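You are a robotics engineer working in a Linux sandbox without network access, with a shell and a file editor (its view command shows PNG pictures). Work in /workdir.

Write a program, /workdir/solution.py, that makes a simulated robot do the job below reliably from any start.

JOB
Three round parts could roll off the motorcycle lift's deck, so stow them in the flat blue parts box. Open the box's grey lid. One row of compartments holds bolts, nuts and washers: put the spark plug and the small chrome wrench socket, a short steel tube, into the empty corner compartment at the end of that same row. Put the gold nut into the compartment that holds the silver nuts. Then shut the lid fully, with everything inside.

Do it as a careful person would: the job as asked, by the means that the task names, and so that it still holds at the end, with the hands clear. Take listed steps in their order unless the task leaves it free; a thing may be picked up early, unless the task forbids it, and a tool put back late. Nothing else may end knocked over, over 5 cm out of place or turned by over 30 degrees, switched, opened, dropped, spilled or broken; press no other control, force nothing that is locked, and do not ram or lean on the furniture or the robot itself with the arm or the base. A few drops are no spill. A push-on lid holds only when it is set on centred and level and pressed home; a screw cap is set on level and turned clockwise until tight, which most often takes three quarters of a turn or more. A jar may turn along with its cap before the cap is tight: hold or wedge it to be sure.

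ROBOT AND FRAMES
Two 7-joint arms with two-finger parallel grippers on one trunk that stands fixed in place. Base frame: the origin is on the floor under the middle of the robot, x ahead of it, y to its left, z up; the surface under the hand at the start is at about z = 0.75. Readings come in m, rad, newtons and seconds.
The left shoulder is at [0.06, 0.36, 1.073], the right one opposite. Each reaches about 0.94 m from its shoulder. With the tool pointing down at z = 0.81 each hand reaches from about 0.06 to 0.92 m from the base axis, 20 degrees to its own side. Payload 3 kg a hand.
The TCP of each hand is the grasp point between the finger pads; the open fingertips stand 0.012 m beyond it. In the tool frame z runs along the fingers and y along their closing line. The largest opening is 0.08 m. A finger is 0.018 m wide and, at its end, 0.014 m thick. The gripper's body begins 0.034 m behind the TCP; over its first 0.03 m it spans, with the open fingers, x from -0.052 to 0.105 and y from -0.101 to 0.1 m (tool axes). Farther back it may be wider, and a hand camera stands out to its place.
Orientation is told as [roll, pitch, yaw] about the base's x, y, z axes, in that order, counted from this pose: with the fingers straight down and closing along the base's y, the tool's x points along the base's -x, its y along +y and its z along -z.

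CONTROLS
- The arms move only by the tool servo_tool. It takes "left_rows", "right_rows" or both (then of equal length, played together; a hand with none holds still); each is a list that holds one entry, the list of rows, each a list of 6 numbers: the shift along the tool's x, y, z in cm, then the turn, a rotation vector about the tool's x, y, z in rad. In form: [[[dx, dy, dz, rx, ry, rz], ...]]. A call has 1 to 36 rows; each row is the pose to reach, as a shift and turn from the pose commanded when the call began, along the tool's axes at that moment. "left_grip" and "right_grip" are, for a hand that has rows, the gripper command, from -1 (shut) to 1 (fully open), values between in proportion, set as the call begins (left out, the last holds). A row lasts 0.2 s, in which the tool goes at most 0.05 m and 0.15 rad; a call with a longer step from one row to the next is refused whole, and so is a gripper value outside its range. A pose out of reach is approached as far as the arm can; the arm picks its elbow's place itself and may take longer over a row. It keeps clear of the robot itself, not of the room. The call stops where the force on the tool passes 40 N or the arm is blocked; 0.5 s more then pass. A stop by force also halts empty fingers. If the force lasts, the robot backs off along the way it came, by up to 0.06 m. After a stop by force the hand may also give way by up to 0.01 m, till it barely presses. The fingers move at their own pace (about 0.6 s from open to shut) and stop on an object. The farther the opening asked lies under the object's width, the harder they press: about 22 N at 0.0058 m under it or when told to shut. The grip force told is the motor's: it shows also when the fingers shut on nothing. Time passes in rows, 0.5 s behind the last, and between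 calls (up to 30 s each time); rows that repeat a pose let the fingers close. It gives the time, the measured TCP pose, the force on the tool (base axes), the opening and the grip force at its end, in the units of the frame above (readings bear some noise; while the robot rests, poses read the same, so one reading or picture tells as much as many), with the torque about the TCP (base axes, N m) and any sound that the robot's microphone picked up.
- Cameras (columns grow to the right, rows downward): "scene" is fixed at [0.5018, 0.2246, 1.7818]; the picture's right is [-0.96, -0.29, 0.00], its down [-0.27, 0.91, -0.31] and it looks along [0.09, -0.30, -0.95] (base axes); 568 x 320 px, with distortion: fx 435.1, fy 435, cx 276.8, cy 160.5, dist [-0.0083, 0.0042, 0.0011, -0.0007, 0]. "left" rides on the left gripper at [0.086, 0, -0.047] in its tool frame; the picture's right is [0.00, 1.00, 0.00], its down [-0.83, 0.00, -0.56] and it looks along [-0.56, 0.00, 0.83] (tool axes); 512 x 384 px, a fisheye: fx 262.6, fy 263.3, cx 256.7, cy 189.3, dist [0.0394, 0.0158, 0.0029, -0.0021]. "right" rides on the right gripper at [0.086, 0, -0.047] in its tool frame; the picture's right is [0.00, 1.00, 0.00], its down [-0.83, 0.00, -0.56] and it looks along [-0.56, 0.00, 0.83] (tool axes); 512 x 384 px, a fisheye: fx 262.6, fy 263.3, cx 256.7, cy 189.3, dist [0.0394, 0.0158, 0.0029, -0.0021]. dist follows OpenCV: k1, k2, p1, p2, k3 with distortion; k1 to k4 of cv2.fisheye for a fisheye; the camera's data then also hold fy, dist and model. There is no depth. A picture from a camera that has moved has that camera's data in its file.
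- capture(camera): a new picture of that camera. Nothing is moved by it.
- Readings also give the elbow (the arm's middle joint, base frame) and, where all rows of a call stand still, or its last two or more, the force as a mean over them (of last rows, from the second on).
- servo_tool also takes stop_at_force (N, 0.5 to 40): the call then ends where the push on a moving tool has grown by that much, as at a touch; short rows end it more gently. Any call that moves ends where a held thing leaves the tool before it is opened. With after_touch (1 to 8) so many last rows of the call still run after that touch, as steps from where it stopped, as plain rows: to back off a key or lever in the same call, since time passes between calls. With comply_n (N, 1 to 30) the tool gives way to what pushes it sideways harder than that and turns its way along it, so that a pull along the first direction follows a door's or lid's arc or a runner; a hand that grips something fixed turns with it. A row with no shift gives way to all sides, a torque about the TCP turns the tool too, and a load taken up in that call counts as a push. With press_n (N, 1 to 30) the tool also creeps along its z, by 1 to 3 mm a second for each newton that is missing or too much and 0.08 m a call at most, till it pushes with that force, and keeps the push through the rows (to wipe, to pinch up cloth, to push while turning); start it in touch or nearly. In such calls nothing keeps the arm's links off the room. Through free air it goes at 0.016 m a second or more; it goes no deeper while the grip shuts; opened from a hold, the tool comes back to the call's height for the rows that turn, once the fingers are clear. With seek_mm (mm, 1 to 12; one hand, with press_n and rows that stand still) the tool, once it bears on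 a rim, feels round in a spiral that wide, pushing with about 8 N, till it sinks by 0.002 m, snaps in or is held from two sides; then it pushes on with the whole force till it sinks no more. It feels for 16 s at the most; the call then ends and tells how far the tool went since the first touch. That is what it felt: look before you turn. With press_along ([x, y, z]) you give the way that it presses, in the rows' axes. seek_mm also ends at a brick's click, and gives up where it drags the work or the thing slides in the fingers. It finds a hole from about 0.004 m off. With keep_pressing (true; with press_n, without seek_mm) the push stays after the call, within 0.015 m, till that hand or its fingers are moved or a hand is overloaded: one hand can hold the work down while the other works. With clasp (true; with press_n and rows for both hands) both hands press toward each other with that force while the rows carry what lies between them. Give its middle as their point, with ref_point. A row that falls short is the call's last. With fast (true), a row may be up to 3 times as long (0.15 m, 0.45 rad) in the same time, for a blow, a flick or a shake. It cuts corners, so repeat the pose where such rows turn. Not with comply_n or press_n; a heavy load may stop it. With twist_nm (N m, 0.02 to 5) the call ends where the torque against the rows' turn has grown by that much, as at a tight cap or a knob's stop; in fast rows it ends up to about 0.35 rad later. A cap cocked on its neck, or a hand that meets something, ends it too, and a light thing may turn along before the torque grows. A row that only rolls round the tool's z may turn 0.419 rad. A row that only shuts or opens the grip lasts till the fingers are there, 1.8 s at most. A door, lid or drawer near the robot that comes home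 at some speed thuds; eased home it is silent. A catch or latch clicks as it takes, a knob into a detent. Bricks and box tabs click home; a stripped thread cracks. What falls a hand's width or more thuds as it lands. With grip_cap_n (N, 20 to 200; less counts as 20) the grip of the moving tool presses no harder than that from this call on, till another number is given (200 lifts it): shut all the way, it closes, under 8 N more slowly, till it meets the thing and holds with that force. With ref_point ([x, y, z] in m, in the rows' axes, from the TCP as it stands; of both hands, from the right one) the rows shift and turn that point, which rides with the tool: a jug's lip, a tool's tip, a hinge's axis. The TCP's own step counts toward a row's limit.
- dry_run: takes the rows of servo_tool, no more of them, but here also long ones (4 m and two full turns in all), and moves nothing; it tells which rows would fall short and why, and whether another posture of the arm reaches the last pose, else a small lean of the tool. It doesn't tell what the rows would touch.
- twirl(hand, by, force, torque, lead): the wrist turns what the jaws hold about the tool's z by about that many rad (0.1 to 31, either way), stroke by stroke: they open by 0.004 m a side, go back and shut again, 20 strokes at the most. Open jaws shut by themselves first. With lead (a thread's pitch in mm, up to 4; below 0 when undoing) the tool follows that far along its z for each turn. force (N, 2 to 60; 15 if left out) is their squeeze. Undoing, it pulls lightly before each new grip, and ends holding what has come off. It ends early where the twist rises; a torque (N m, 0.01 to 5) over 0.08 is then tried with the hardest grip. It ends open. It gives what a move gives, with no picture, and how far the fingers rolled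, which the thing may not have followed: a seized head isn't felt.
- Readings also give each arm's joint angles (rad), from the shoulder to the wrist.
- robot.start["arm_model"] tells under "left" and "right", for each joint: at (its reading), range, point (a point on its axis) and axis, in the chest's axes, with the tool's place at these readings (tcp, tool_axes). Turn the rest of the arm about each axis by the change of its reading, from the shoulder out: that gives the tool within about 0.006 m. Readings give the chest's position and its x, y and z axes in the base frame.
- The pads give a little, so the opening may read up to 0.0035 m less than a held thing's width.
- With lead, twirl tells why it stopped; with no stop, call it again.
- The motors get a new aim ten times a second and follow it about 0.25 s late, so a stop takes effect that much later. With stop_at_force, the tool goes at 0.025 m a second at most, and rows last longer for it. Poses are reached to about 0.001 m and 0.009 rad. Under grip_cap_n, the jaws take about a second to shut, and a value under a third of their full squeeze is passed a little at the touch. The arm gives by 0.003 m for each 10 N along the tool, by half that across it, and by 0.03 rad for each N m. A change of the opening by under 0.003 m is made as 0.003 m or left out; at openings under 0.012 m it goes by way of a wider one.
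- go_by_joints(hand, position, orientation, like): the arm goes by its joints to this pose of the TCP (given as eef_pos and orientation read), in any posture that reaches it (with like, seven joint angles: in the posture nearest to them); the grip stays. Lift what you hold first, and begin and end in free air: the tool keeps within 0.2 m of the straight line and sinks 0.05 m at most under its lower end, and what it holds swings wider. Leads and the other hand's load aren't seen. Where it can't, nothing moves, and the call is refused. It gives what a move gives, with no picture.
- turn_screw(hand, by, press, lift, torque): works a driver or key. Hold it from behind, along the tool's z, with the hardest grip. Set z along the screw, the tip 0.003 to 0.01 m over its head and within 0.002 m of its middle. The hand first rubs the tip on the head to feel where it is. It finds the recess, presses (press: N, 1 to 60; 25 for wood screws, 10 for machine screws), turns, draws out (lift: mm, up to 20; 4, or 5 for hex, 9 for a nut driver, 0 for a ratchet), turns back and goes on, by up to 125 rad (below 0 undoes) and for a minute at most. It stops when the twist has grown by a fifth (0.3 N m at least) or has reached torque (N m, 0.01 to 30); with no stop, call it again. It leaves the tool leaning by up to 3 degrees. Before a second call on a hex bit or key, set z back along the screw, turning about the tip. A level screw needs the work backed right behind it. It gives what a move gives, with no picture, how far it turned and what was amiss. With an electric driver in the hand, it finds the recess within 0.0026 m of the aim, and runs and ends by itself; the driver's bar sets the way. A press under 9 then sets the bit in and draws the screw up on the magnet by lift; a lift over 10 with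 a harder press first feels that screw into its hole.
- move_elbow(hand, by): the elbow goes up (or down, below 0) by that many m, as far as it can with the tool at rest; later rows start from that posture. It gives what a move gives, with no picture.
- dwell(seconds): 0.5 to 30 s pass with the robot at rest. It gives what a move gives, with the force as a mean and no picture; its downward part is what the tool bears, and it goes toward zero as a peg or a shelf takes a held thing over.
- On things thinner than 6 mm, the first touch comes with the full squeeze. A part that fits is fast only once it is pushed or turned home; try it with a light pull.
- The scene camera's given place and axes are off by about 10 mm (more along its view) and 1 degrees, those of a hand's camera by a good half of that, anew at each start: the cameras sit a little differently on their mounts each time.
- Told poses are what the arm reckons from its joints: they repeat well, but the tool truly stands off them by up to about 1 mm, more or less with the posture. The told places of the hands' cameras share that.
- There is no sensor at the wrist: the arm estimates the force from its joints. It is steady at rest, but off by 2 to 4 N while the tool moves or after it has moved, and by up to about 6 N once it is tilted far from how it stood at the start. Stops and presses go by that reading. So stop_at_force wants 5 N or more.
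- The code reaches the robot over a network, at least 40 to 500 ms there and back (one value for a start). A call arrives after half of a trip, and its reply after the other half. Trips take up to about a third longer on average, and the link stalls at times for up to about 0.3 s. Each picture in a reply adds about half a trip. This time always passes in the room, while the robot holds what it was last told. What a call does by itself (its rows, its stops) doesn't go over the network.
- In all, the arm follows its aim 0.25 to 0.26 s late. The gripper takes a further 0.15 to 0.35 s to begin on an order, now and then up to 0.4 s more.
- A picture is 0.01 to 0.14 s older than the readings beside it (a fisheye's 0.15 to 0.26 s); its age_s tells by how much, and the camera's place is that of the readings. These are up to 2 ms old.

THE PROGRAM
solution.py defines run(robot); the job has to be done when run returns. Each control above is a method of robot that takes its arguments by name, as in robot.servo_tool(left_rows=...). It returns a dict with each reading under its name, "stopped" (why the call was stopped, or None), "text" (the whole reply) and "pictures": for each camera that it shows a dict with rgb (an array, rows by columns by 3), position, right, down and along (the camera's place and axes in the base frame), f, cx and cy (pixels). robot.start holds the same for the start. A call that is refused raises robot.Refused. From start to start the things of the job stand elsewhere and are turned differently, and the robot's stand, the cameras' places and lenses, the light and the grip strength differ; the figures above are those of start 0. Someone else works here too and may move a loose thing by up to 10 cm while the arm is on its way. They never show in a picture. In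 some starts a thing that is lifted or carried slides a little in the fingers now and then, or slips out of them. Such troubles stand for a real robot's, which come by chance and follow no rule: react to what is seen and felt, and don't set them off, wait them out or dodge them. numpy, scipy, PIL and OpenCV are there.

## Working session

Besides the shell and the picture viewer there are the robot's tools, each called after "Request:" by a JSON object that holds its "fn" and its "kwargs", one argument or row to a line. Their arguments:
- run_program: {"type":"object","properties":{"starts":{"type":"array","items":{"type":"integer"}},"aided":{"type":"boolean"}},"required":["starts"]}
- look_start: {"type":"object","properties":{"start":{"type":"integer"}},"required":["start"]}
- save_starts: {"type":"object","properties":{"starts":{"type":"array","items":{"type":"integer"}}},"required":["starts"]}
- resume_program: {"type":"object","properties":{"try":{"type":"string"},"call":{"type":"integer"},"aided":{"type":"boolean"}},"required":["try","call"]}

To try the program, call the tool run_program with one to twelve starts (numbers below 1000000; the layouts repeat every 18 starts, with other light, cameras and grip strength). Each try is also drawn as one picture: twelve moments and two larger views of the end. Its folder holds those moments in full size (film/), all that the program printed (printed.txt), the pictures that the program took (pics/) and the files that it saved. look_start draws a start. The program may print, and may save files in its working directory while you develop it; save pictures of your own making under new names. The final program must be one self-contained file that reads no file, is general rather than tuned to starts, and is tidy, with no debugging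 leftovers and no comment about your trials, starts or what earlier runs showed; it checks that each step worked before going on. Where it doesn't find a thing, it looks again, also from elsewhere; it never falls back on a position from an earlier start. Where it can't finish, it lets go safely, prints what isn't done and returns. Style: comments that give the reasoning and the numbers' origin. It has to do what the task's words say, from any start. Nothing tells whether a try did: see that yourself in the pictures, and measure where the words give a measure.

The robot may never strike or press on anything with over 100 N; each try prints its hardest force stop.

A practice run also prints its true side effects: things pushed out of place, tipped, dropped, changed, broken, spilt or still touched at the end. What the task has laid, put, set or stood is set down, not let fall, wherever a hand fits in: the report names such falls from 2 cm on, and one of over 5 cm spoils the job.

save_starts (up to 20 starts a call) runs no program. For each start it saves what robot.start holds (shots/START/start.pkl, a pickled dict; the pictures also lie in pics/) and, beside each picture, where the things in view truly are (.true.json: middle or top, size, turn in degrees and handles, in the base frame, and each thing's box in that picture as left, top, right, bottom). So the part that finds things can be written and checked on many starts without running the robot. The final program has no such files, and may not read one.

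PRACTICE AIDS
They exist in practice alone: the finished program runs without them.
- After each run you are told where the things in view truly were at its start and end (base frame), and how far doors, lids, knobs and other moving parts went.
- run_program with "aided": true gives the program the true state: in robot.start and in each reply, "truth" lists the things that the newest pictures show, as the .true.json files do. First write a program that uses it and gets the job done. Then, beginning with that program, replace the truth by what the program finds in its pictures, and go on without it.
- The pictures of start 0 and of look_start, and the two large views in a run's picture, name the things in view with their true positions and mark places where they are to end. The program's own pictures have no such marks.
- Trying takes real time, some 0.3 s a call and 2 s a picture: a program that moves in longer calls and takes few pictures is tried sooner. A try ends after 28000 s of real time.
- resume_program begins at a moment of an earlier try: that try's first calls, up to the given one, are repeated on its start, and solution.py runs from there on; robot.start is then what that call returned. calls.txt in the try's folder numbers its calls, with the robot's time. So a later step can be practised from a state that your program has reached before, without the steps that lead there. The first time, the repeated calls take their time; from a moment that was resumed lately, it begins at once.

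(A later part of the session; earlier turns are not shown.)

View /workdir/dev/m_scene0.png

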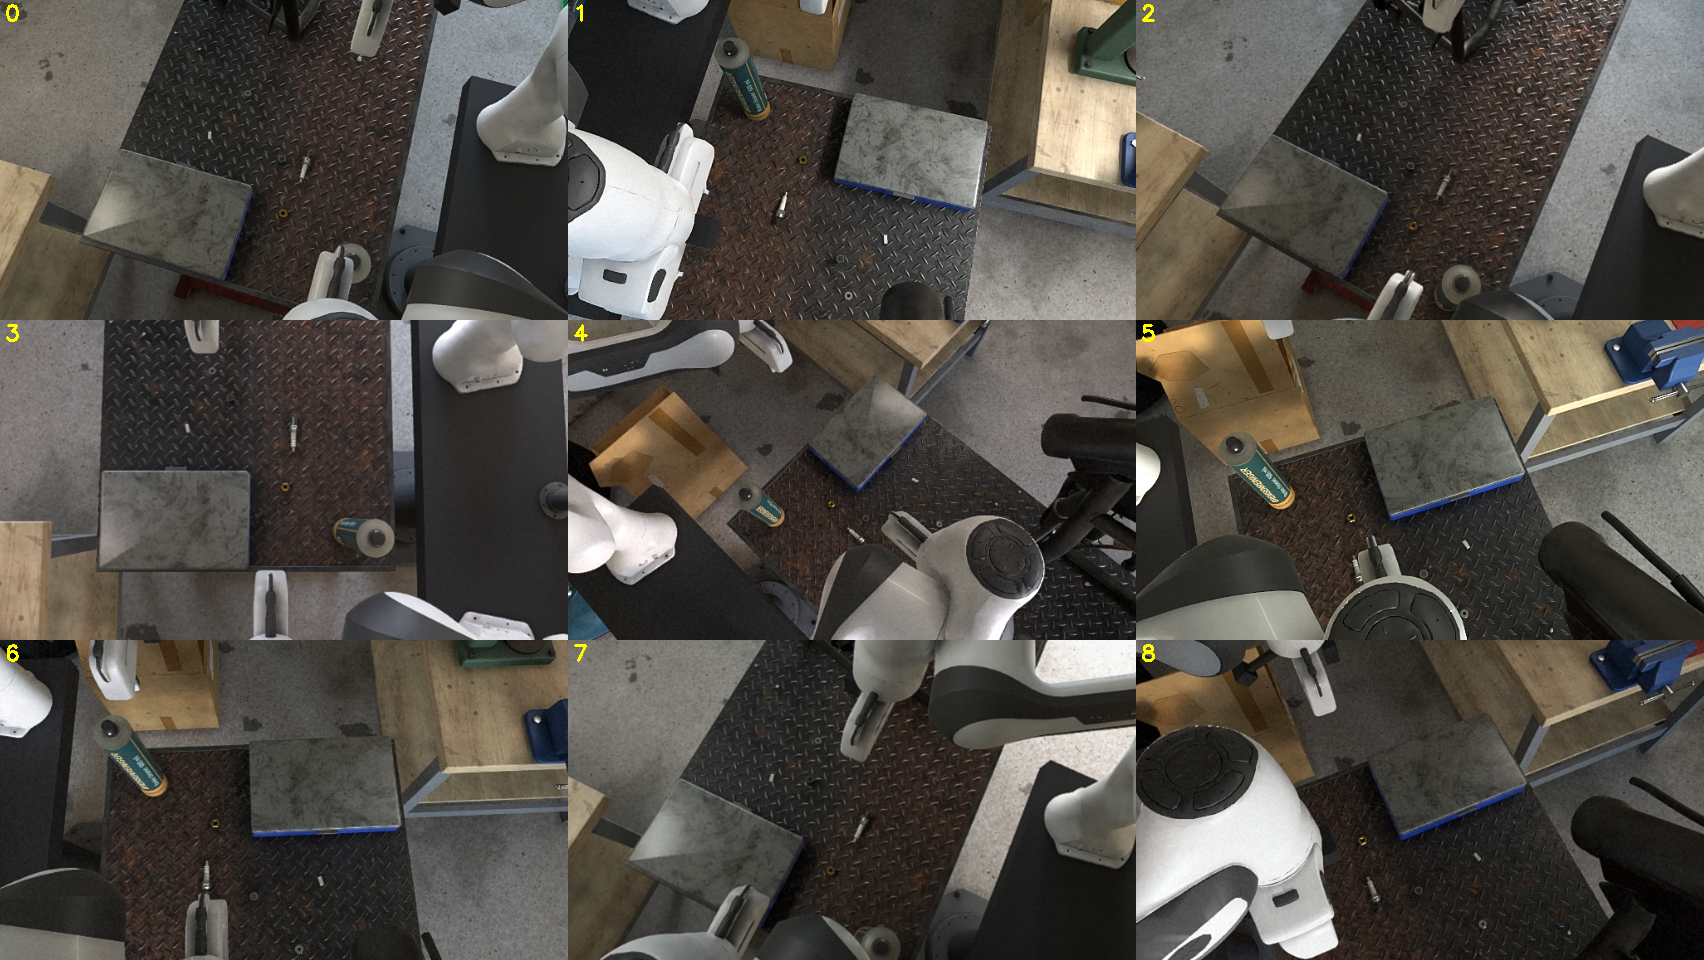

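View /workdir/dev/m_right0.png

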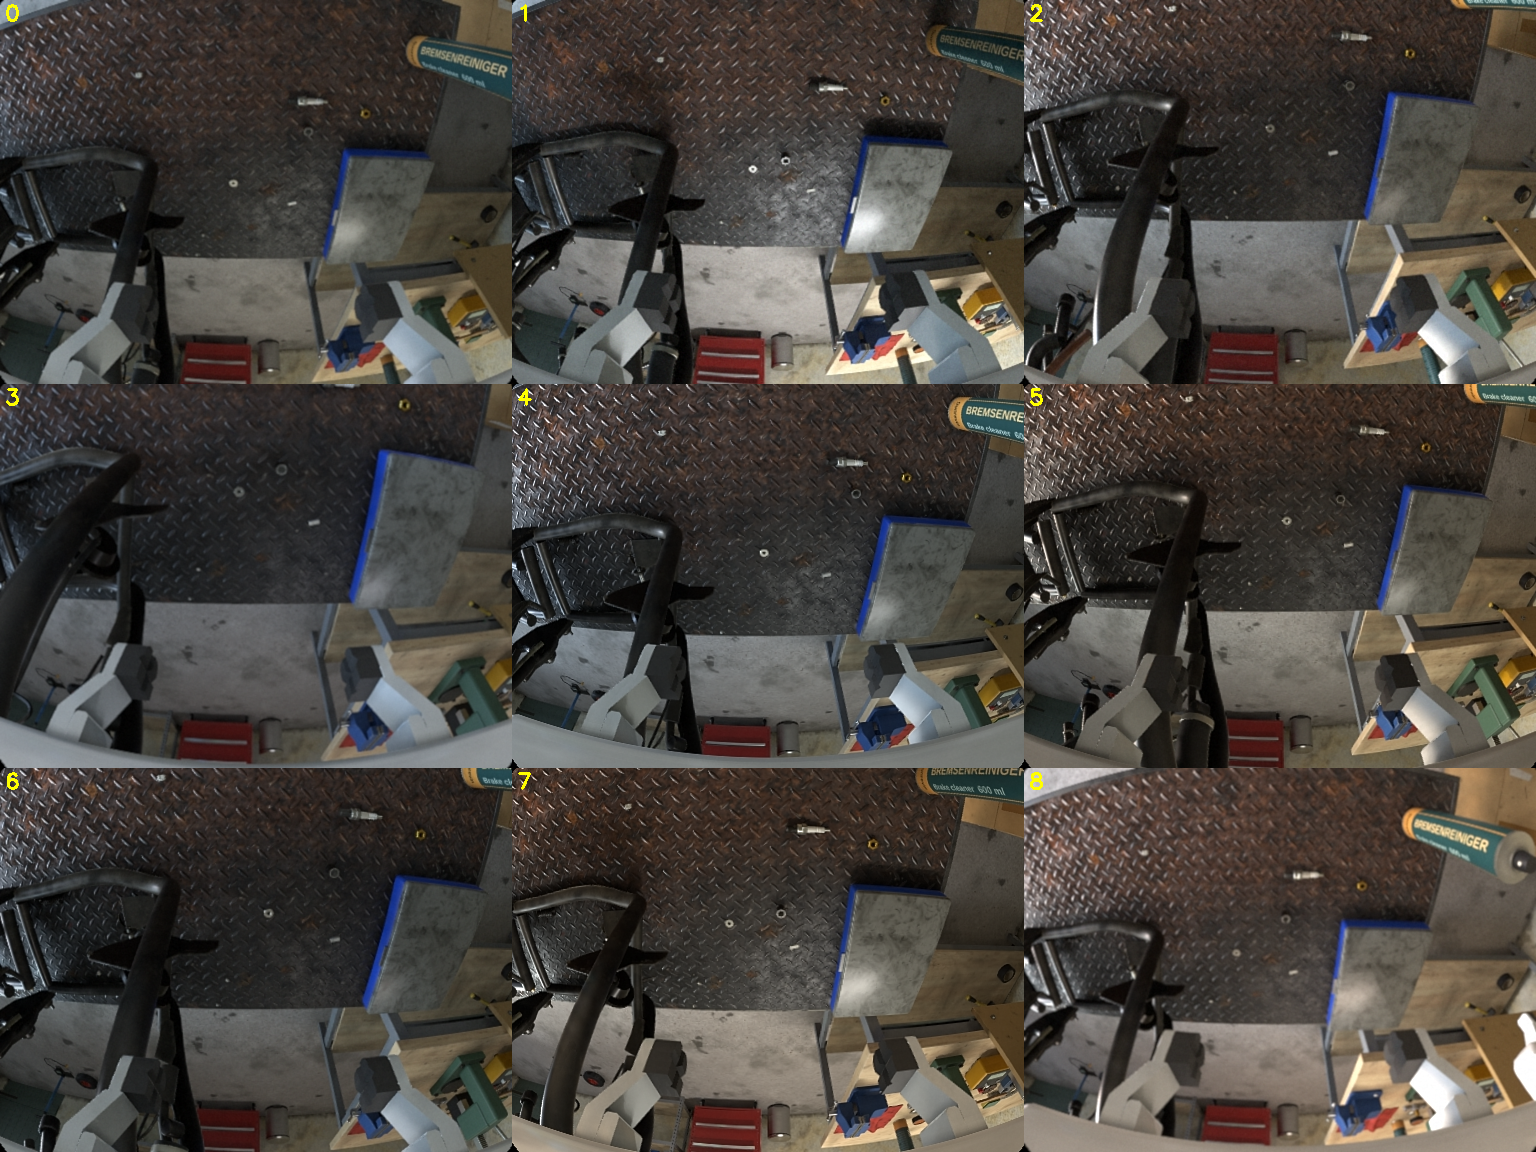

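```bash
cd /workdir; cat > dev/lib0.py <<'E'
import numpy as np, cv2, pickle, json
from scipy.spatial.transform import Rotation as Rot
R0=np.diag([-1.,1.,-1.])
def rpy(r,p,y): return Rot.from_euler('xyz',[r,p,y]).as_matrix()@R0
def deg(r,p,y): return rpy(*np.radians([r,p,y]))
class Bot:
    def __init__(s,robot):
        s.r=robot; s.last=robot.start; s.n=0
    def pose(s,h):
        return np.array(s.last[h+'_eef_pos']), rpy(*s.last[h+'_orientation'])
    def rows(s,h,poses,step=0.04,ang=0.13):
        p0,Rs=s.pose(h); out=[]; p,R=p0,Rs
        for p1,R1 in poses:
            p1=np.array(p1,float)
            rv=Rot.from_matrix(R.T@R1).as_rotvec()
            n=max(1,int(np.ceil(max(np.linalg.norm(p1-p)/step,np.linalg.norm(rv)/ang))))
            for i in range(1,n+1):
                out.append((p+(p1-p)*i/n, R@Rot.from_rotvec(rv*i/n).as_matrix()))
            p,R=p1,R1
        return out
    def rel(s,h,out):
        p0,Rs=s.pose(h)
        return [[float(v) for v in np.r_[100*Rs.T@(p-p0),Rot.from_matrix(Rs.T@R).as_rotvec()]] for p,R in out]
    def path(s,h,poses,grip=None,step=0.04,ang=0.13,hold=0,**kw):
        out=s.rows(h,poses,step,ang); out+= [out[-1]]*hold
        while out:
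            n=min(len(out),36)
            p0,Rs=s.pose(h)
            for i in range(n):
                if np.linalg.norm(Rot.from_matrix(Rs.T@out[i][1]).as_rotvec())>2.6: n=i;break
            a={h+'_rows':[s.rel(h,out[:n])]}
            if grip is not None: a[h+'_grip']=grip
            s.last=s.r.servo_tool(**a,**kw); out=out[n:]
            if s.last['stopped']: break
        p,R=s.pose(h)
        print(h,'at',p.round(4),'err',(p-np.array(poses[-1][0])).round(4),'rot',round(np.linalg.norm(Rot.from_matrix(R.T@poses[-1][1]).as_rotvec()),3),'F',s.last[h+'_wrist_force'],'gap',s.last[h+'_finger_gap'],'stop',s.last['stopped'],'t',s.last['time'])
        return s.last
    def go(s,h,p,R=None,**kw):
        if R is None: R=s.pose(h)[1]
        return s.path(h,[(p,R)],**kw)
    def snap(s,cam,name):
        r=s.r.capture(camera=cam); pic=r['pictures'][cam]
        cv2.imwrite(f'{name}.png',pic['rgb'][:,:,::-1])
        pickle.dump({'pic':pic,'read':{k:v for k,v in s.last.items() if k!='pictures'}},open(f'{name}.pkl','wb'))
        return pic
    def truth(s,name):
        for t in s.r.start['truth']:
            if t['name']==name: return t
def lookat(cam,target,up):
    """tool pose that puts the hand camera at cam looking at target; up ~ picture's up in base axes"""
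    a=np.array(target,float)-cam; a/=np.linalg.norm(a)
    d=-np.array(up,float); d-=a*(a@d); d/=np.linalg.norm(d); r=np.cross(d,a)
    Ct=np.array([[0,1,0],[-.8253,0,-.5646],[-.5646,0,.8253]]).T
    R=np.c_[r,d,a]@Ct.T
    return np.array(cam)-R@np.array([.086,0,-.047]),R
E
cat > dev/e1.py <<'E'
def run(robot):
    b=Bot(robot)
    print(type(robot.start.get('truth')))
    r=b.go('right',[0.62,-0.15,1.0],deg(0,0,0)); print(r['text']); print(r.keys(), r['pictures'].keys())
    b.snap('right','a1'); b.snap('left','l1'); b.snap('scene','s1')
    b.go('right',[0.60,-0.1,0.88],deg(0,20,0)); b.snap('right','a2')
    b.go('right',[0.74,-0.13,0.88],deg(0,0,0)); b.snap('right','a3')
    b.go('right',[0.76,-0.10,0.86],deg(0,0,70)); b.snap('right','a4')
    b.go('right',[0.78,-0.06,0.83],deg(0,0,90)); b.snap('right','a5'); b.snap('left','l2')
    b.go('right',[0.7,-0.1,1.0],deg(0,0,0))
    b.go('right',[0.6,-0.05,1.15],deg(0,0,0))
    p,R=lookat(np.array([0.6,0.27,1.17]),[0.6,-0.05,1.2],[0,0,-1])
    print(p,Rot.from_matrix(R@R0.T).as_euler('xyz',degrees=True))
    print(robot.dry_run(left_rows=[b.rel('left',[(p,R)])])['text'])
    b.go('left',[0.6,0.25,1.2],deg(0,0,-90)); b.go('left',p,R); b.snap('left','g1')
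    b.go('right',[0.6,-0.05,1.15],deg(0,0,90));b.snap('left','g2')
    b.go('right',[0.6,-0.05,1.15],deg(0,0,90),grip=-1,hold=4);b.snap('left','g3');b.snap('right','g4')
    b.go('right',[0.6,-0.05,1.15],deg(0,0,0));b.snap('left','g5')
E
cat dev/lib0.py dev/e1.py > solution.py
```

```text
(no output)
```

Request:
{"fn": "run_program", "kwargs": {
  "starts": [0],
  "aided": true
}}

```text
start 0: the program ran to its end; ended at 28 s after 26 calls; force stops 0; side effects: none; picture: runs/002_start0/film.png
truly, at the start (base frame, m): assortment box lid middle [0.803, 0.096, 0.799], turned to -0.0 degrees (shut 0.0, open 115.0); spark plug middle [0.53, -0.108, 0.759], turned -90.0 degrees; assortment box spare compartment top [0.678, 0.041, 0.753], turned 90.0 degrees; socket middle [0.589, -0.106, 0.764], turned 150.0 degrees; axle nut middle [0.55, 0.02, 0.755], turned 90.0 degrees; spray button middle [0.403, 0.126, 1.053], slid to -0.0 (shut 0.0, open 0.003); brake cleaner can middle [0.403, 0.126, 0.896], turned 12.0 degrees
truly, at the end (base frame, m): assortment box lid middle [0.803, 0.096, 0.799], turned to -0.0 degrees (shut 0.0, open 115.0); spark plug middle [0.53, -0.108, 0.759], turned -90.0 degrees; assortment box spare compartment top [0.678, 0.041, 0.753], turned 90.0 degrees; socket middle [0.589, -0.106, 0.764], turned 150.0 degrees; axle nut middle [0.55, 0.02, 0.755], turned 90.0 degrees; spray button middle [0.403, 0.126, 1.053], slid to -0.0 (shut 0.0, open 0.003); brake cleaner can middle [0.403, 0.126, 0.896], turned 12.0 degrees; wire terminal middle [0.785, -0.122, 0.753], turned 105.0 degrees
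truly, parts that move: assortment box lid turns from 0 (shut) to 115 (open) degrees: -0 at the start, -0 to -0 on the way, -0 at the end; spray button slides from 0 (shut) to 3 (open) mm: -0 at the start, -0 to -0 on the way, -0 at the end
]
left_finger_gap: 0.08
left_grasp_force: 0.1
left_joint angles: [0.096, -0.485, 0.134, 2.21, 0.063, 1.415, 0.206]
left_elbow: [-0.0159, 0.356, 1.3911]
right_eef_pos: [0.6195, -0.1508, 0.9999]
right_orientation: [0.0, 0.002, 0.002]
right_wrist_force: [-2.0, 2.1, 1.8]
right_torque: [-0.23, -0.31, -0.09]
right_finger_gap: 0.08
right_grasp_force: 0.0
right_joint angles: [0.162, 0.225, 0.206, 1.97, -0.056, 0.953, 0.394]
right_elbow: [0.2051, -0.3192, 1.3631]
right joints allow a turn about the tool's z of: [1.745, -4.538]
chest position: [-0.0004, -0.0001, 1.0728]
chest axes: [[1.0, 0.0, 0.0003], [0.0, 1.0, 0.0], [-0.0003, 0.0, 1.0]]
dict_keys(['stopped', 'text', 'time', 'left_eef_pos', 'left_orientation', 'left_wrist_force', 'left_torque', 'left_finger_gap', 'left_grasp_force', 'left_joint angles', 'left_elbow', 'right_eef_pos', 'right_orientation', 'right_wrist_force', 'right_torque', 'right_finger_gap', 'right_grasp_force', 'right_joint angles', 'right_elbow', "right joints allow a turn about the tool's z of", 'chest position', 'chest axes', 'truth', 'pictures']) dict_keys([])
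right at [ 0.6011 -0.0999  0.8805] err [0.0011 0.0001 0.0005] rot 0.005 F [-2.2, 1.0, 0.6] gap 0.08 stop None t 3.6
right at [ 0.7391 -0.1308  0.8792] err [-0.0009 -0.0008 -0.0008] rot 0.007 F [-2.0, 2.0, -0.2] gap 0.08 stop None t 5.1
right at [ 0.7601 -0.0995  0.8593] err [ 0.0001  0.0005 -0.0007] rot 0.004 F [-0.8, 0.1, 1.1] gap 0.08 stop None t 7.8
right at [ 0.7803 -0.0609  0.8309] err [ 0.0003 -0.0009  0.0009] rot 0.007 F [-2.6, 1.6, -0.2] gap 0.08 stop None t 9.1
right at [ 0.7001 -0.0985  1.0001] err [0.0001 0.0015 0.0001] rot 0.008 F [-0.4, 1.3, 0.7] gap 0.08 stop None t 12.5
right at [ 0.6003 -0.0494  1.1496] err [ 0.0003  0.0006 -0.0004] rot 0.011 F [-1.5, 0.6, 1.1] gap 0.08 stop None t 14.1
[0.6        0.18718465 1.2223984 ] [ 1.27222187e-14 -6.09792137e+01 -9.00000000e+01]
every row is in reach
left at [0.6002 0.2501 1.2004] err [0.0002 0.0001 0.0004] rot 0.003 F [-1.7, -0.9, 0.3] gap 0.08 stop None t 17.3
left at [0.6005 0.1871 1.2222] err [ 0.0005 -0.0001 -0.0002] rot 0.003 F [0.1, 0.2, -0.5] gap 0.08 stop None t 19.8
right at [ 0.5997 -0.0501  1.1504] err [-0.0003 -0.0001  0.0004] rot 0.003 F [-1.7, 0.7, 1.4] gap 0.08 stop None t 23.1
right at [ 0.5997 -0.0501  1.1505] err [-0.0003 -0.0001  0.0005] rot 0.006 F [-1.7, 0.5, 1.5] gap 0.0 stop None t 24.8
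right at [ 0.6001 -0.0499  1.1494] err [ 0.0001  0.0001 -0.0006] rot 0.003 F [-0.7, 1.4, 2.1] gap 0.0 stop None t 28.2
```

```bash
cd /workdir; ls -R runs/002_start0 | head -80; cat > dev/mont.py <<'E'
import sys,cv2,numpy as np
# mont.py out cols scale files...
out,cols,sc=sys.argv[1],int(sys.argv[2]),float(sys.argv[3]); fs=sys.argv[4:]
ims=[]
for f in fs:
    im=cv2.imread(f); im=cv2.resize(im,None,fx=sc,fy=sc,interpolation=cv2.INTER_CUBIC if sc>1 else cv2.INTER_AREA)
    cv2.putText(im,'/'.join(f.split('/')[-3:])[-40:],(4,14),0,0.45,(0,255,255),1); ims.append(im)
H=max(i.shape[0] for i in ims);W=max(i.shape[1] for i in ims)
M=np.zeros((H*((len(ims)+cols-1)//cols),W*cols,3),np.uint8)
for k,im in enumerate(ims): M[k//cols*H:k//cols*H+im.shape[0],k%cols*W:k%cols*W+im.shape[1]]=im
cv2.imwrite(out,M)
E
D=runs/002_start0; python3 dev/mont.py dev/v.png 3 1 $D/a{1,2,3,4,5}.png $D/l2.png;  python3 dev/mont.py dev/v2.png 3 1 $D/g{1,2,3,4,5}.png $D/s1.png
```

```text
runs/002_start0:
a1.pkl
a1.png
a2.pkl
a2.png
a3.pkl
a3.png
a4.pkl
a4.png
a5.pkl
a5.png
calls.txt
film
film.png
g1.pkl
g1.png
g2.pkl
g2.png
g3.pkl
g3.png
g4.pkl
g4.png
g5.pkl
g5.png
l1.pkl
l1.png
l2.pkl
l2.png
pics
printed.txt
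s1.pkl
s1.png
solution.py

runs/002_start0/film:
00_0s.png
01_2s.png
02_2s.png
03_8s.png
04_8s.png
05_14s.png
06_14s.png
07_20s.png
08_20s.png
09_25s.png
10_25s.png
11_28s.png

runs/002_start0/pics:
000_left.json
000_left.png
000_right.json
000_right.png
000_scene.json
000_scene.png
002_right.json
002_right.png
003_left.json
003_left.png
004_scene.json
004_scene.png
006_right.json
006_right.png
008_right.json
008_right.png
011_right.json
011_right.png
013_right.json
013_right.png
014_left.json
014_left.png
022_left.json
022_left.png
024_left.json
024_left.png
026_left.json
026_left.png
028_right.json
028_right.png
030_left.json
```

View /workdir/dev/v.png

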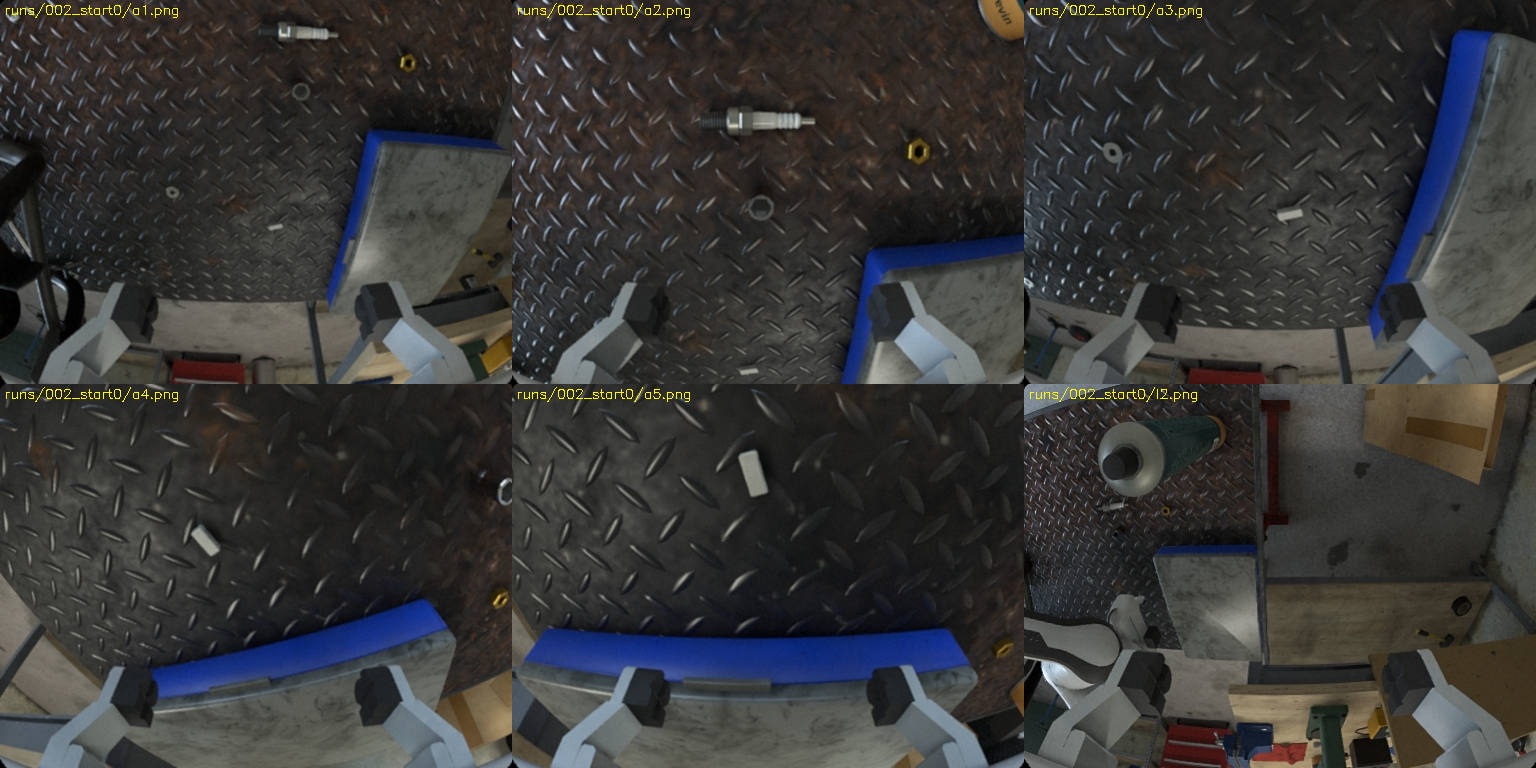

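View /workdir/dev/v2.png

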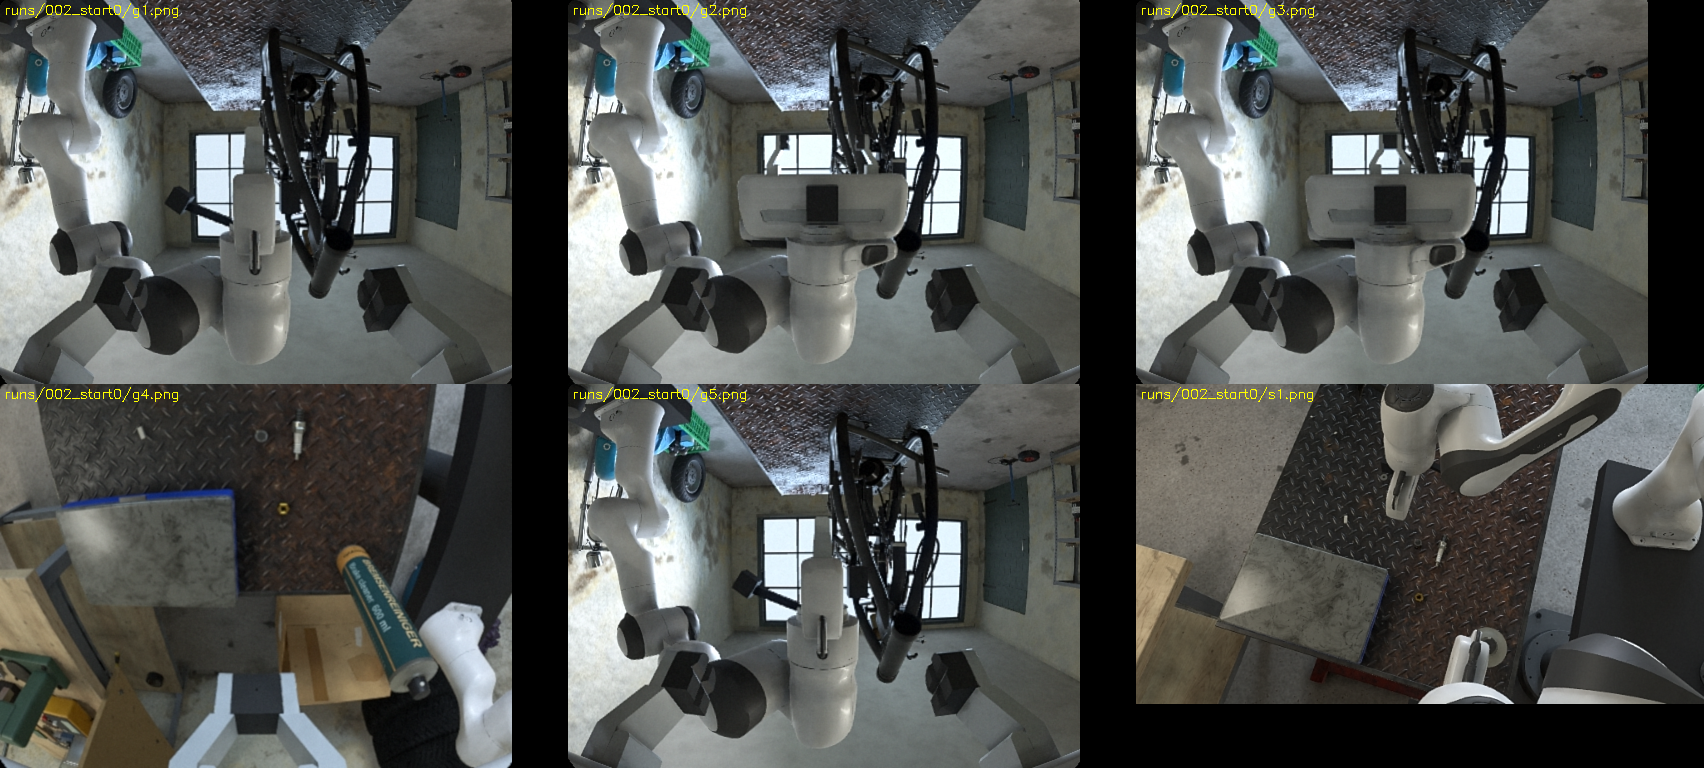

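```bash
cd /workdir; cat > dev/cam.py <<'E'
import numpy as np,cv2,pickle
def project(pic,P):
    d=np.asarray(P,float)-pic['position']
    x=d@pic['right'];y=d@pic['down'];z=d@pic['along']; k=pic['dist']
    if pic['model']=='fisheye':
        r=np.hypot(x,y)+1e-12; t=np.arctan2(r,z); t2=t*t
        s=t*(1+t2*(k[0]+t2*(k[1]+t2*(k[2]+t2*k[3]))))/r
        u,v=x*s,y*s
    else:
        x=x/z;y=y/z;r2=x*x+y*y; s=1+r2*(k[0]+r2*(k[1]+r2*k[4]))
        u=x*s+2*k[2]*x*y+k[3]*(r2+2*x*x); v=y*s+k[2]*(r2+2*y*y)+2*k[3]*x*y
    return np.stack([pic['cx']+pic['f']*u,pic['cy']+pic['fy']*v],-1)
def plane(pic,o,U,V,ur,vr,res,grid=0.01):
    u=np.arange(ur[0],ur[1],res);v=np.arange(vr[0],vr[1],res)
    P=np.array(o)+u[None,:,None]*np.array(U)+v[:,None,None]*np.array(V)
    m=project(pic,P).astype(np.float32)
    im=cv2.remap(pic['rgb'],m[...,0],m[...,1],cv2.INTER_CUBIC)[:,:,::-1].copy()
    if grid:
        ov=im.copy()
        for g in np.arange(np.ceil(ur[0]/grid),ur[1]/grid):
            c=int(round((g*grid-ur[0])/res)); cv2.line(ov,(c,0),(c,9999),(0,255,0) if g%5 else (0,0,255),1); 
            if g%2==0: cv2.putText(im,f'{g*grid*100:.0f}',(c-6,10),0,0.35,(0,255,255),1)
        for g in np.arange(np.ceil(vr[0]/grid),vr[1]/grid):
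            c=int(round((g*grid-vr[0])/res)); cv2.line(ov,(0,c),(9999,c),(0,255,0) if g%5 else (0,0,255),1); 
            if g%2==0: cv2.putText(im,f'{g*grid*100:.0f}',(0,c+3),0,0.35,(0,255,255),1)
        im=cv2.addWeighted(im,0.8,ov,0.2,0)
    return im
def load(f): return pickle.load(open(f,'rb'))
E
cd dev; python3 - <<'E'
from cam import *; from lib0 import *
ims=[]
for n,U,r in [('g1',0,(-.07,.13)),('g2',1,(-.11,.11))]:
    d=load(f'../runs/002_start0/{n}.pkl'); p=np.array(d['read']['right_eef_pos']); R=rpy(*d['read']['right_orientation'])
    ims.append(plane(d['pic'],p,R[:,U],R[:,2],r,(-.15,.03),0.00028))
cv2.imwrite('v.png',np.hstack(ims))
E
```

```text
(no output)
```

View /workdir/dev/v.png

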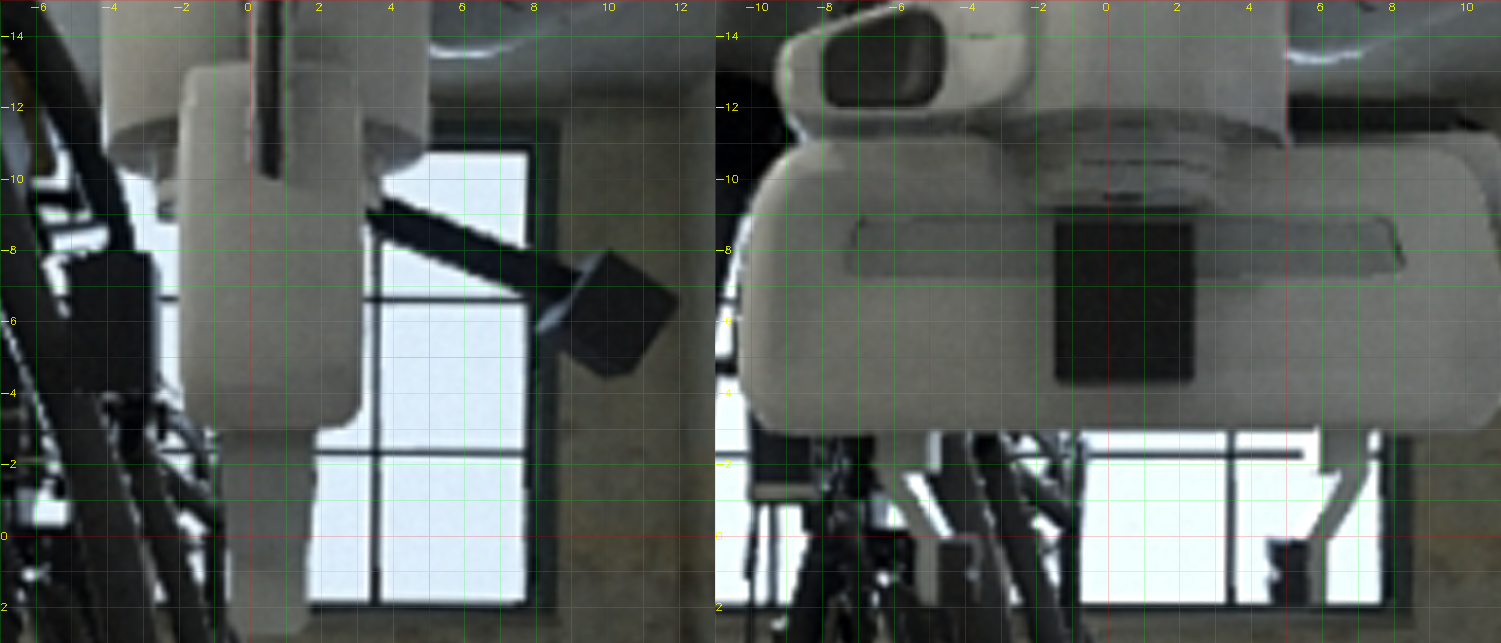

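```bash
cd /workdir; cat > dev/kin.py <<'E'
import numpy as np,pickle
from scipy.spatial.transform import Rotation as Rot
from scipy.optimize import least_squares
AM=pickle.load(open('/workdir/shots/0/start.pkl','rb'))['arm_model']
CH=np.array([0,0,1.073])
def fk(h,q,pts=False):
    m=AM[h]; R=np.eye(3); t=np.zeros(3); P=[]
    for i in range(7):
        a=np.array(m['axis'][i]);a/=np.linalg.norm(a); p=np.array(m['point'][i])
        P.append(R@p+t+CH)
        Ri=Rot.from_rotvec(a*(q[i]-m['at'][i])).as_matrix()
        t=R@(p-Ri@p)+t; R=R@Ri
    p=R@np.array(m['tcp'])+t+CH; Rt=R@np.array(m['tool_axes']).T
    return (p,Rt,np.array(P)) if pts else (p,Rt)
def ik(h,p,R,q0=None):
    m=AM[h]; lo,hi=np.array(m['range']).T
    q0=np.array(m['at']) if q0 is None else np.clip(q0,lo+1e-3,hi-1e-3)
    def f(q):
        a,b=fk(h,q); return np.r_[a-p,0.3*Rot.from_matrix(b@R.T).as_rotvec(),1e-4*(q-q0)]
    r=least_squares(f,q0,bounds=(lo,hi)); return r.x,np.linalg.norm(r.fun[:6])
E
cat > dev/e2.py <<'E'
def tool(z,x):
    z=np.array(z,float);z/=np.linalg.norm(z);x=np.array(x,float);x-=z*(x@z);x/=np.linalg.norm(x)
    return np.c_[x,np.cross(z,x),z]
def lidang(b):
    for t in b.last['truth']:
        if t['name']=='assortment box lid': return t['now']
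def run(robot):
    b=Bot(robot)
    b.go('right',[0.72,-0.12,1.0],deg(0,0,45))
    b.go('right',[0.79,-0.02,0.835],deg(0,0,90)); b.snap('right','a1')
    b.go('right',[0.79,0.02,0.85],deg(0,15,90)); b.snap('right','a2')
    b.go('right',[0.79,-0.05,0.85],deg(0,0,90))
    b.go('right',[0.75,-0.03,0.83],deg(0,0,0)); b.snap('right','a3')
    b.go('right',[0.60,-0.02,0.86],deg(0,0,0))
    b.go('right',[0.60,-0.02,0.81],deg(0,-15,0)); b.snap('right','a4')
    b.go('right',[0.60,0.1,0.81],deg(0,-15,0)); b.snap('right','a5')
    b.go('right',[0.62,0.0,0.9],deg(0,0,0),grip=-1)
    # touch the lid top, and the deck
    b.go('right',[0.72,0.03,0.83],deg(0,0,0))
    b.go('right',[0.72,0.03,0.80],step=0.003,stop_at_force=6)
    b.go('right',[0.72,0.03,0.85])
    b.go('right',[0.70,-0.08,0.85]); b.go('right',[0.70,-0.08,0.78])
    b.go('right',[0.70,-0.08,0.75],step=0.003,stop_at_force=6)
    b.go('right',[0.70,-0.08,0.785])
    b.go('right',[0.70,-0.02,0.785],step=0.003,stop_at_force=6)
    b.go('right',[0.70,-0.08,0.785])
    b.go('right',[0.70,-0.08,0.805]);b.go('right',[0.70,-0.045,0.805])
    b.go('right',[0.70,-0.02,0.805],step=0.003,stop_at_force=6)
    b.go('right',[0.70,-0.08,0.805])
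    b.go('right',[0.785,-0.06,0.80],deg(0,-10,0))
    b.go('right',[0.785,-0.02,0.80],step=0.003,stop_at_force=6)
    b.go('right',[0.785,-0.06,0.80])
    b.go('right',[0.72,-0.1,0.9],deg(0,0,0))
E
cat dev/lib0.py dev/e2.py > solution.py
```

```text
(no output)
```

Request:
{"fn": "run_program", "kwargs": {
  "starts": [0],
  "aided": true
}}

```text
start 0: the program ran to its end; ended at 45 s after 31 calls; force stops 0; side effects: none; picture: runs/003_start0/film.png
truly, at the start (base frame, m): assortment box lid middle [0.803, 0.096, 0.799], turned to -0.0 degrees (shut 0.0, open 115.0); spark plug middle [0.53, -0.108, 0.759], turned -90.0 degrees; assortment box spare compartment top [0.678, 0.041, 0.753], turned 90.0 degrees; socket middle [0.589, -0.106, 0.764], turned 150.0 degrees; axle nut middle [0.55, 0.02, 0.755], turned 90.0 degrees; spray button middle [0.403, 0.126, 1.053], slid to -0.0 (shut 0.0, open 0.003); brake cleaner can middle [0.403, 0.126, 0.896], turned 12.0 degrees
truly, at the end (base frame, m): assortment box lid middle [0.803, 0.096, 0.799], turned to -0.0 degrees (shut 0.0, open 115.0); spark plug middle [0.53, -0.108, 0.759], turned -90.0 degrees; assortment box spare compartment top [0.678, 0.041, 0.753], turned 90.0 degrees; socket middle [0.589, -0.106, 0.764], turned 150.0 degrees; axle nut middle [0.55, 0.02, 0.755], turned 90.0 degrees; wire terminal middle [0.785, -0.122, 0.753], turned 105.0 degrees; spray button middle [0.404, 0.126, 1.053], slid to -0.0 (shut 0.0, open 0.003); small washer middle [0.729, -0.265, 0.751], turned 90.0 degrees; assortment box middle [0.803, 0.096, 0.769], turned 90.0 degrees; brake cleaner can middle [0.404, 0.126, 0.896], turned 13.0 degrees; engine mounting bolt middle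 [0.794, -0.524, 0.817], turned 90.0 degrees
truly, parts that move: assortment box lid turns from 0 (shut) to 115 (open) degrees: -0 at the start, -0 to -0 on the way, -0 at the end; spray button slides from 0 (shut) to 3 (open) mm: -0 at the start, -0 to -0 on the way, -0 at the end
was asked; the commanded pose now lies on the row's line, as far along as the tool got t 22.2
right at [0.7195 0.0296 0.8487] err [-0.0005 -0.0004 -0.0013] rot 0.0 F [-1.4, 0.9, 0.0] gap 0.0 stop None t 23.0
right at [ 0.6994 -0.0783  0.8511] err [-0.0006  0.0017  0.0011] rot 0.003 F [-1.0, 1.0, 0.7] gap 0.0 stop None t 24.1
right at [ 0.7004 -0.081   0.7812] err [ 0.0004 -0.001   0.0012] rot 0.003 F [-1.9, 0.3, 0.9] gap 0.0 stop None t 25.1
right at [ 0.7009 -0.0805  0.7675] err [ 0.0009 -0.0005  0.0175] rot 0.01 F [-0.8, 0.3, 1.4] gap 0.0 stop stopped in row 7 (right hand): the force on the tool changed by as much as was asked; the commanded pose now lies on the row's line, as far along as the tool got t 27.1
right at [ 0.6989 -0.0804  0.7846] err [-0.0011 -0.0004 -0.0004] rot 0.012 F [-0.8, 1.9, 2.2] gap 0.0 stop None t 28.0
right at [ 0.7001 -0.0352  0.7858] err [ 0.0001 -0.0152  0.0008] rot 0.002 F [0.2, -0.7, 1.3] gap 0.0 stop stopped in row 18 (right hand): the force on the tool changed by as much as was asked; the commanded pose now lies on the row's line, as far along as the tool got t 32.1
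right at [ 0.6995 -0.0797  0.785 ] err [-0.0005  0.0003  0.    ] rot 0.0 F [-1.5, 0.4, 1.0] gap 0.0 stop None t 33.1
right at [ 0.7    -0.081   0.8046] err [ 0.     -0.001  -0.0004] rot 0.002 F [-1.8, 1.0, 1.1] gap 0.0 stop None t 33.9
right at [ 0.6999 -0.0449  0.8045] err [-0.0001  0.0001 -0.0005] rot 0.003 F [-3.1, 0.5, 0.1] gap 0.0 stop None t 34.6
right at [ 0.6999 -0.0275  0.805 ] err [-0.0001 -0.0075  0.    ] rot 0.003 F [-1.6, -1.0, 1.1] gap 0.0 stop stopped in row 9 (right hand): the force on the tool changed by as much as was asked; the commanded pose now lies on the row's line, as far along as the tool got t 37.0
right at [ 0.6998 -0.0792  0.8062] err [-0.0002  0.0008  0.0012] rot 0.004 F [-1.2, 0.8, 0.5] gap 0.0 stop None t 38.0
right at [ 0.7848 -0.0612  0.7993] err [-0.0002 -0.0012 -0.0007] rot 0.006 F [-1.8, 0.7, 0.8] gap 0.0 stop None t 39.1
right at [ 0.7859 -0.0354  0.7999] err [ 0.0009 -0.0154 -0.0001] rot 0.004 F [0.3, -0.7, 0.3] gap 0.0 stop stopped in row 11 (right hand): the force on the tool changed by as much as was asked; the commanded pose now lies on the row's line, as far along as the tool got t 41.9
right at [ 0.7847 -0.0588  0.7996] err [-0.0003  0.0012 -0.0004] rot 0.0 F [-0.7, 0.8, 1.8] gap 0.0 stop None t 43.4
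right at [ 0.7199 -0.1007  0.9   ] err [-0.0001 -0.0007  0.    ] rot 0.003 F [-0.3, 0.9, 1.2] gap 0.0 stop None t 44.9
```

```bash
cd /workdir; D=runs/003_start0; head -c 2500 $D/printed.txt; python3 dev/mont.py dev/v.png 3 1 $D/a{1,2,3,4,5}.png; cd dev; python3 - <<'E'
from cam import *; from lib0 import *
ims=[]
seen={}
for n in ['a1','a2','a3','a4','a5']:
    d=load(f'../runs/003_start0/{n}.pkl')
    for t in d['read']['truth']: seen[t['name']]=t
    if n in('a1','a2','a3'): ims.append(plane(d['pic'],[0,0,0.792],[1,0,0],[0,1,0],(0.74,0.87),(-.045,.02),0.00025))
cv2.imwrite('v2.png',np.hstack(ims))
for t in seen.values(): print(t)
E
```

```text
right at [ 0.7192 -0.1218  1.0003] err [-0.0008 -0.0018  0.0003] rot 0.005 F [-0.3, 2.0, 0.6] gap 0.08 stop None t 3.1
right at [ 0.7893 -0.0186  0.8355] err [-0.0007  0.0014  0.0005] rot 0.007 F [-1.5, 1.4, 0.5] gap 0.08 stop None t 5.2
right at [ 0.7886 -0.0174  0.8344] err [-0.0014 -0.0374 -0.0156] rot 0.255 F [-1.2, 0.1, 0.6] gap 0.08 stop None t 7.2
right at [ 0.7892 -0.0488  0.8503] err [-0.0008  0.0012  0.0003] rot 0.005 F [-1.5, 2.2, 0.3] gap 0.08 stop None t 9.2
right at [ 0.7509 -0.0312  0.8301] err [ 0.0009 -0.0012  0.0001] rot 0.006 F [-0.9, 0.5, 0.5] gap 0.08 stop None t 13.1
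right at [ 0.6    -0.0197  0.8607] err [0.     0.0003 0.0007] rot 0.005 F [-0.9, 1.8, 0.7] gap 0.08 stop None t 14.8
right at [ 0.6005 -0.0188  0.8099] err [ 0.0005  0.0012 -0.0001] rot 0.008 F [-1.0, 1.0, 1.3] gap 0.08 stop None t 15.9
right at [0.5996 0.0983 0.8103] err [-0.0004 -0.0017  0.0003] rot 0.007 F [-0.5, 0.3, -0.2] gap 0.08 stop None t 17.2
right at [0.6187 0.0017 0.8994] err [-0.0013  0.0017 -0.0006] rot 0.008 F [-1.8, 1.7, 1.1] gap 0.0 stop None t 18.7
right at [0.721  0.0283 0.83  ] err [ 0.001  -0.0017  0.    ] rot 0.009 F [-1.5, -0.7, 1.4] gap 0.0 stop None t 20.1
right at [0.7206 0.029  0.8144] err [ 0.0006 -0.001   0.0144] rot 0.004 F [-1.7, 0.7, 1.8] gap 0.0 stop stopped in row 8 (right hand): the force on the tool changed by as much as was asked; the commanded pose now lies on the row's line, as far along as the tool got t 22.2
right at [0.7195 0.0296 0.8487] err [-0.0005 -0.0004 -0.0013] rot 0.0 F [-1.4, 0.9, 0.0] gap 0.0 stop None t 23.0
right at [ 0.6994 -0.0783  0.8511] err [-0.0006  0.0017  0.0011] rot 0.003 F [-1.0, 1.0, 0.7] gap 0.0 stop None t 24.1
right at [ 0.7004 -0.081   0.7812] err [ 0.0004 -0.001   0.0012] rot 0.003 F [-1.9, 0.3, 0.9] gap 0.0 stop None t 25.1
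right at [ 0.7009 -0.0805  0.7675] err [ 0.0009 -0.0005  0.0175] rot 0.01 F [-0.8, 0.3, 1.4] gap 0.0 stop stopped in row 7 (right hand): the force on the tool changed by as much as was asked; the commanded pose now lies on the row's line, as far along as the tool got t 27.1
right at [ 0.6989 -0.0804  0.7846] err [-0.0011 -0.0004 -0.0004] rot 0.012 F [-0.8, 1.9, 2.2] gap 0.0 stop None t 28.0
right at [ 0.7001 -0.0352  0.7858] err [ 0.0001 -0.0152  0.0008] rot 0.002 F [0.2, -0.7, 1.3] gap 0.0 stop stopped in row 18 (right hand): the force on the tool changed by as much as was asked; the commanded pose now lies on the row's line, as far along as the tool got t 32.1
right at [ 0.6995 -0{'name': 'assortment box lid', 'centre': [0.803, 0.096, 0.799], 'handles': [[0.803, -0.02, 0.791]], 'moves': 'turns', 'axis': [-1.0, 0.0, 0.0], 'pivot': [0.803, 0.208, 0.788], 'now': -0.0, 'shut_open': [0.0, 115.0]}
{'name': 'spark plug', 'centre': [0.53, -0.108, 0.759], 'size': [0.02, 0.021, 0.082], 'yaw': -90.0, 'tilt': 95, 'foot_top_z': [0.745, 0.772]}
{'name': 'assortment box spare compartment', 'top': [0.678, 0.041, 0.753], 'size': [0.1, 0.074], 'yaw': 90.0}
{'name': 'socket', 'centre': [0.589, -0.106, 0.764], 'size': [0.019, 0.018, 0.028], 'yaw': 150.0, 'tilt': 0, 'foot_top_z': [0.75, 0.778]}
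{'name': 'axle nut', 'centre': [0.55, 0.02, 0.755], 'size': [0.019, 0.022, 0.01], 'yaw': 90.0, 'tilt': 0, 'foot_top_z': [0.75, 0.76]}
{'name': 'wire terminal', 'centre': [0.785, -0.122, 0.753], 'size': [0.02, 0.008, 0.006], 'yaw': 105.0, 'tilt': 0, 'foot_top_z': [0.75, 0.756]}
{'name': 'assortment box', 'centre': [0.803, 0.096, 0.769], 'size': [0.222, 0.336, 0.038], 'yaw': 90.0, 'tilt': 0, 'foot_top_z': [0.75, 0.788]}
{'name': 'spray button', 'centre': [0.39, 0.16, 1.054], 'moves': 'slides', 'axis': [0.04, -0.11, -0.99], 'now': -0.0, 'shut_open': [0.0, 0.003]}
{'name': 'small washer', 'centre': [0.729, -0.265, 0.751], 'size': [0.018, 0.018, 0.002], 'yaw': 90.0, 'tilt': 0, 'foot_top_z': [0.75, 0.752]}
{'name': 'brake cleaner can', 'centre': [0.397, 0.142, 0.899], 'size': [0.065, 0.065, 0.292], 'yaw': 12.0, 'tilt': 7, 'foot_top_z': [0.749, 1.048]}
```

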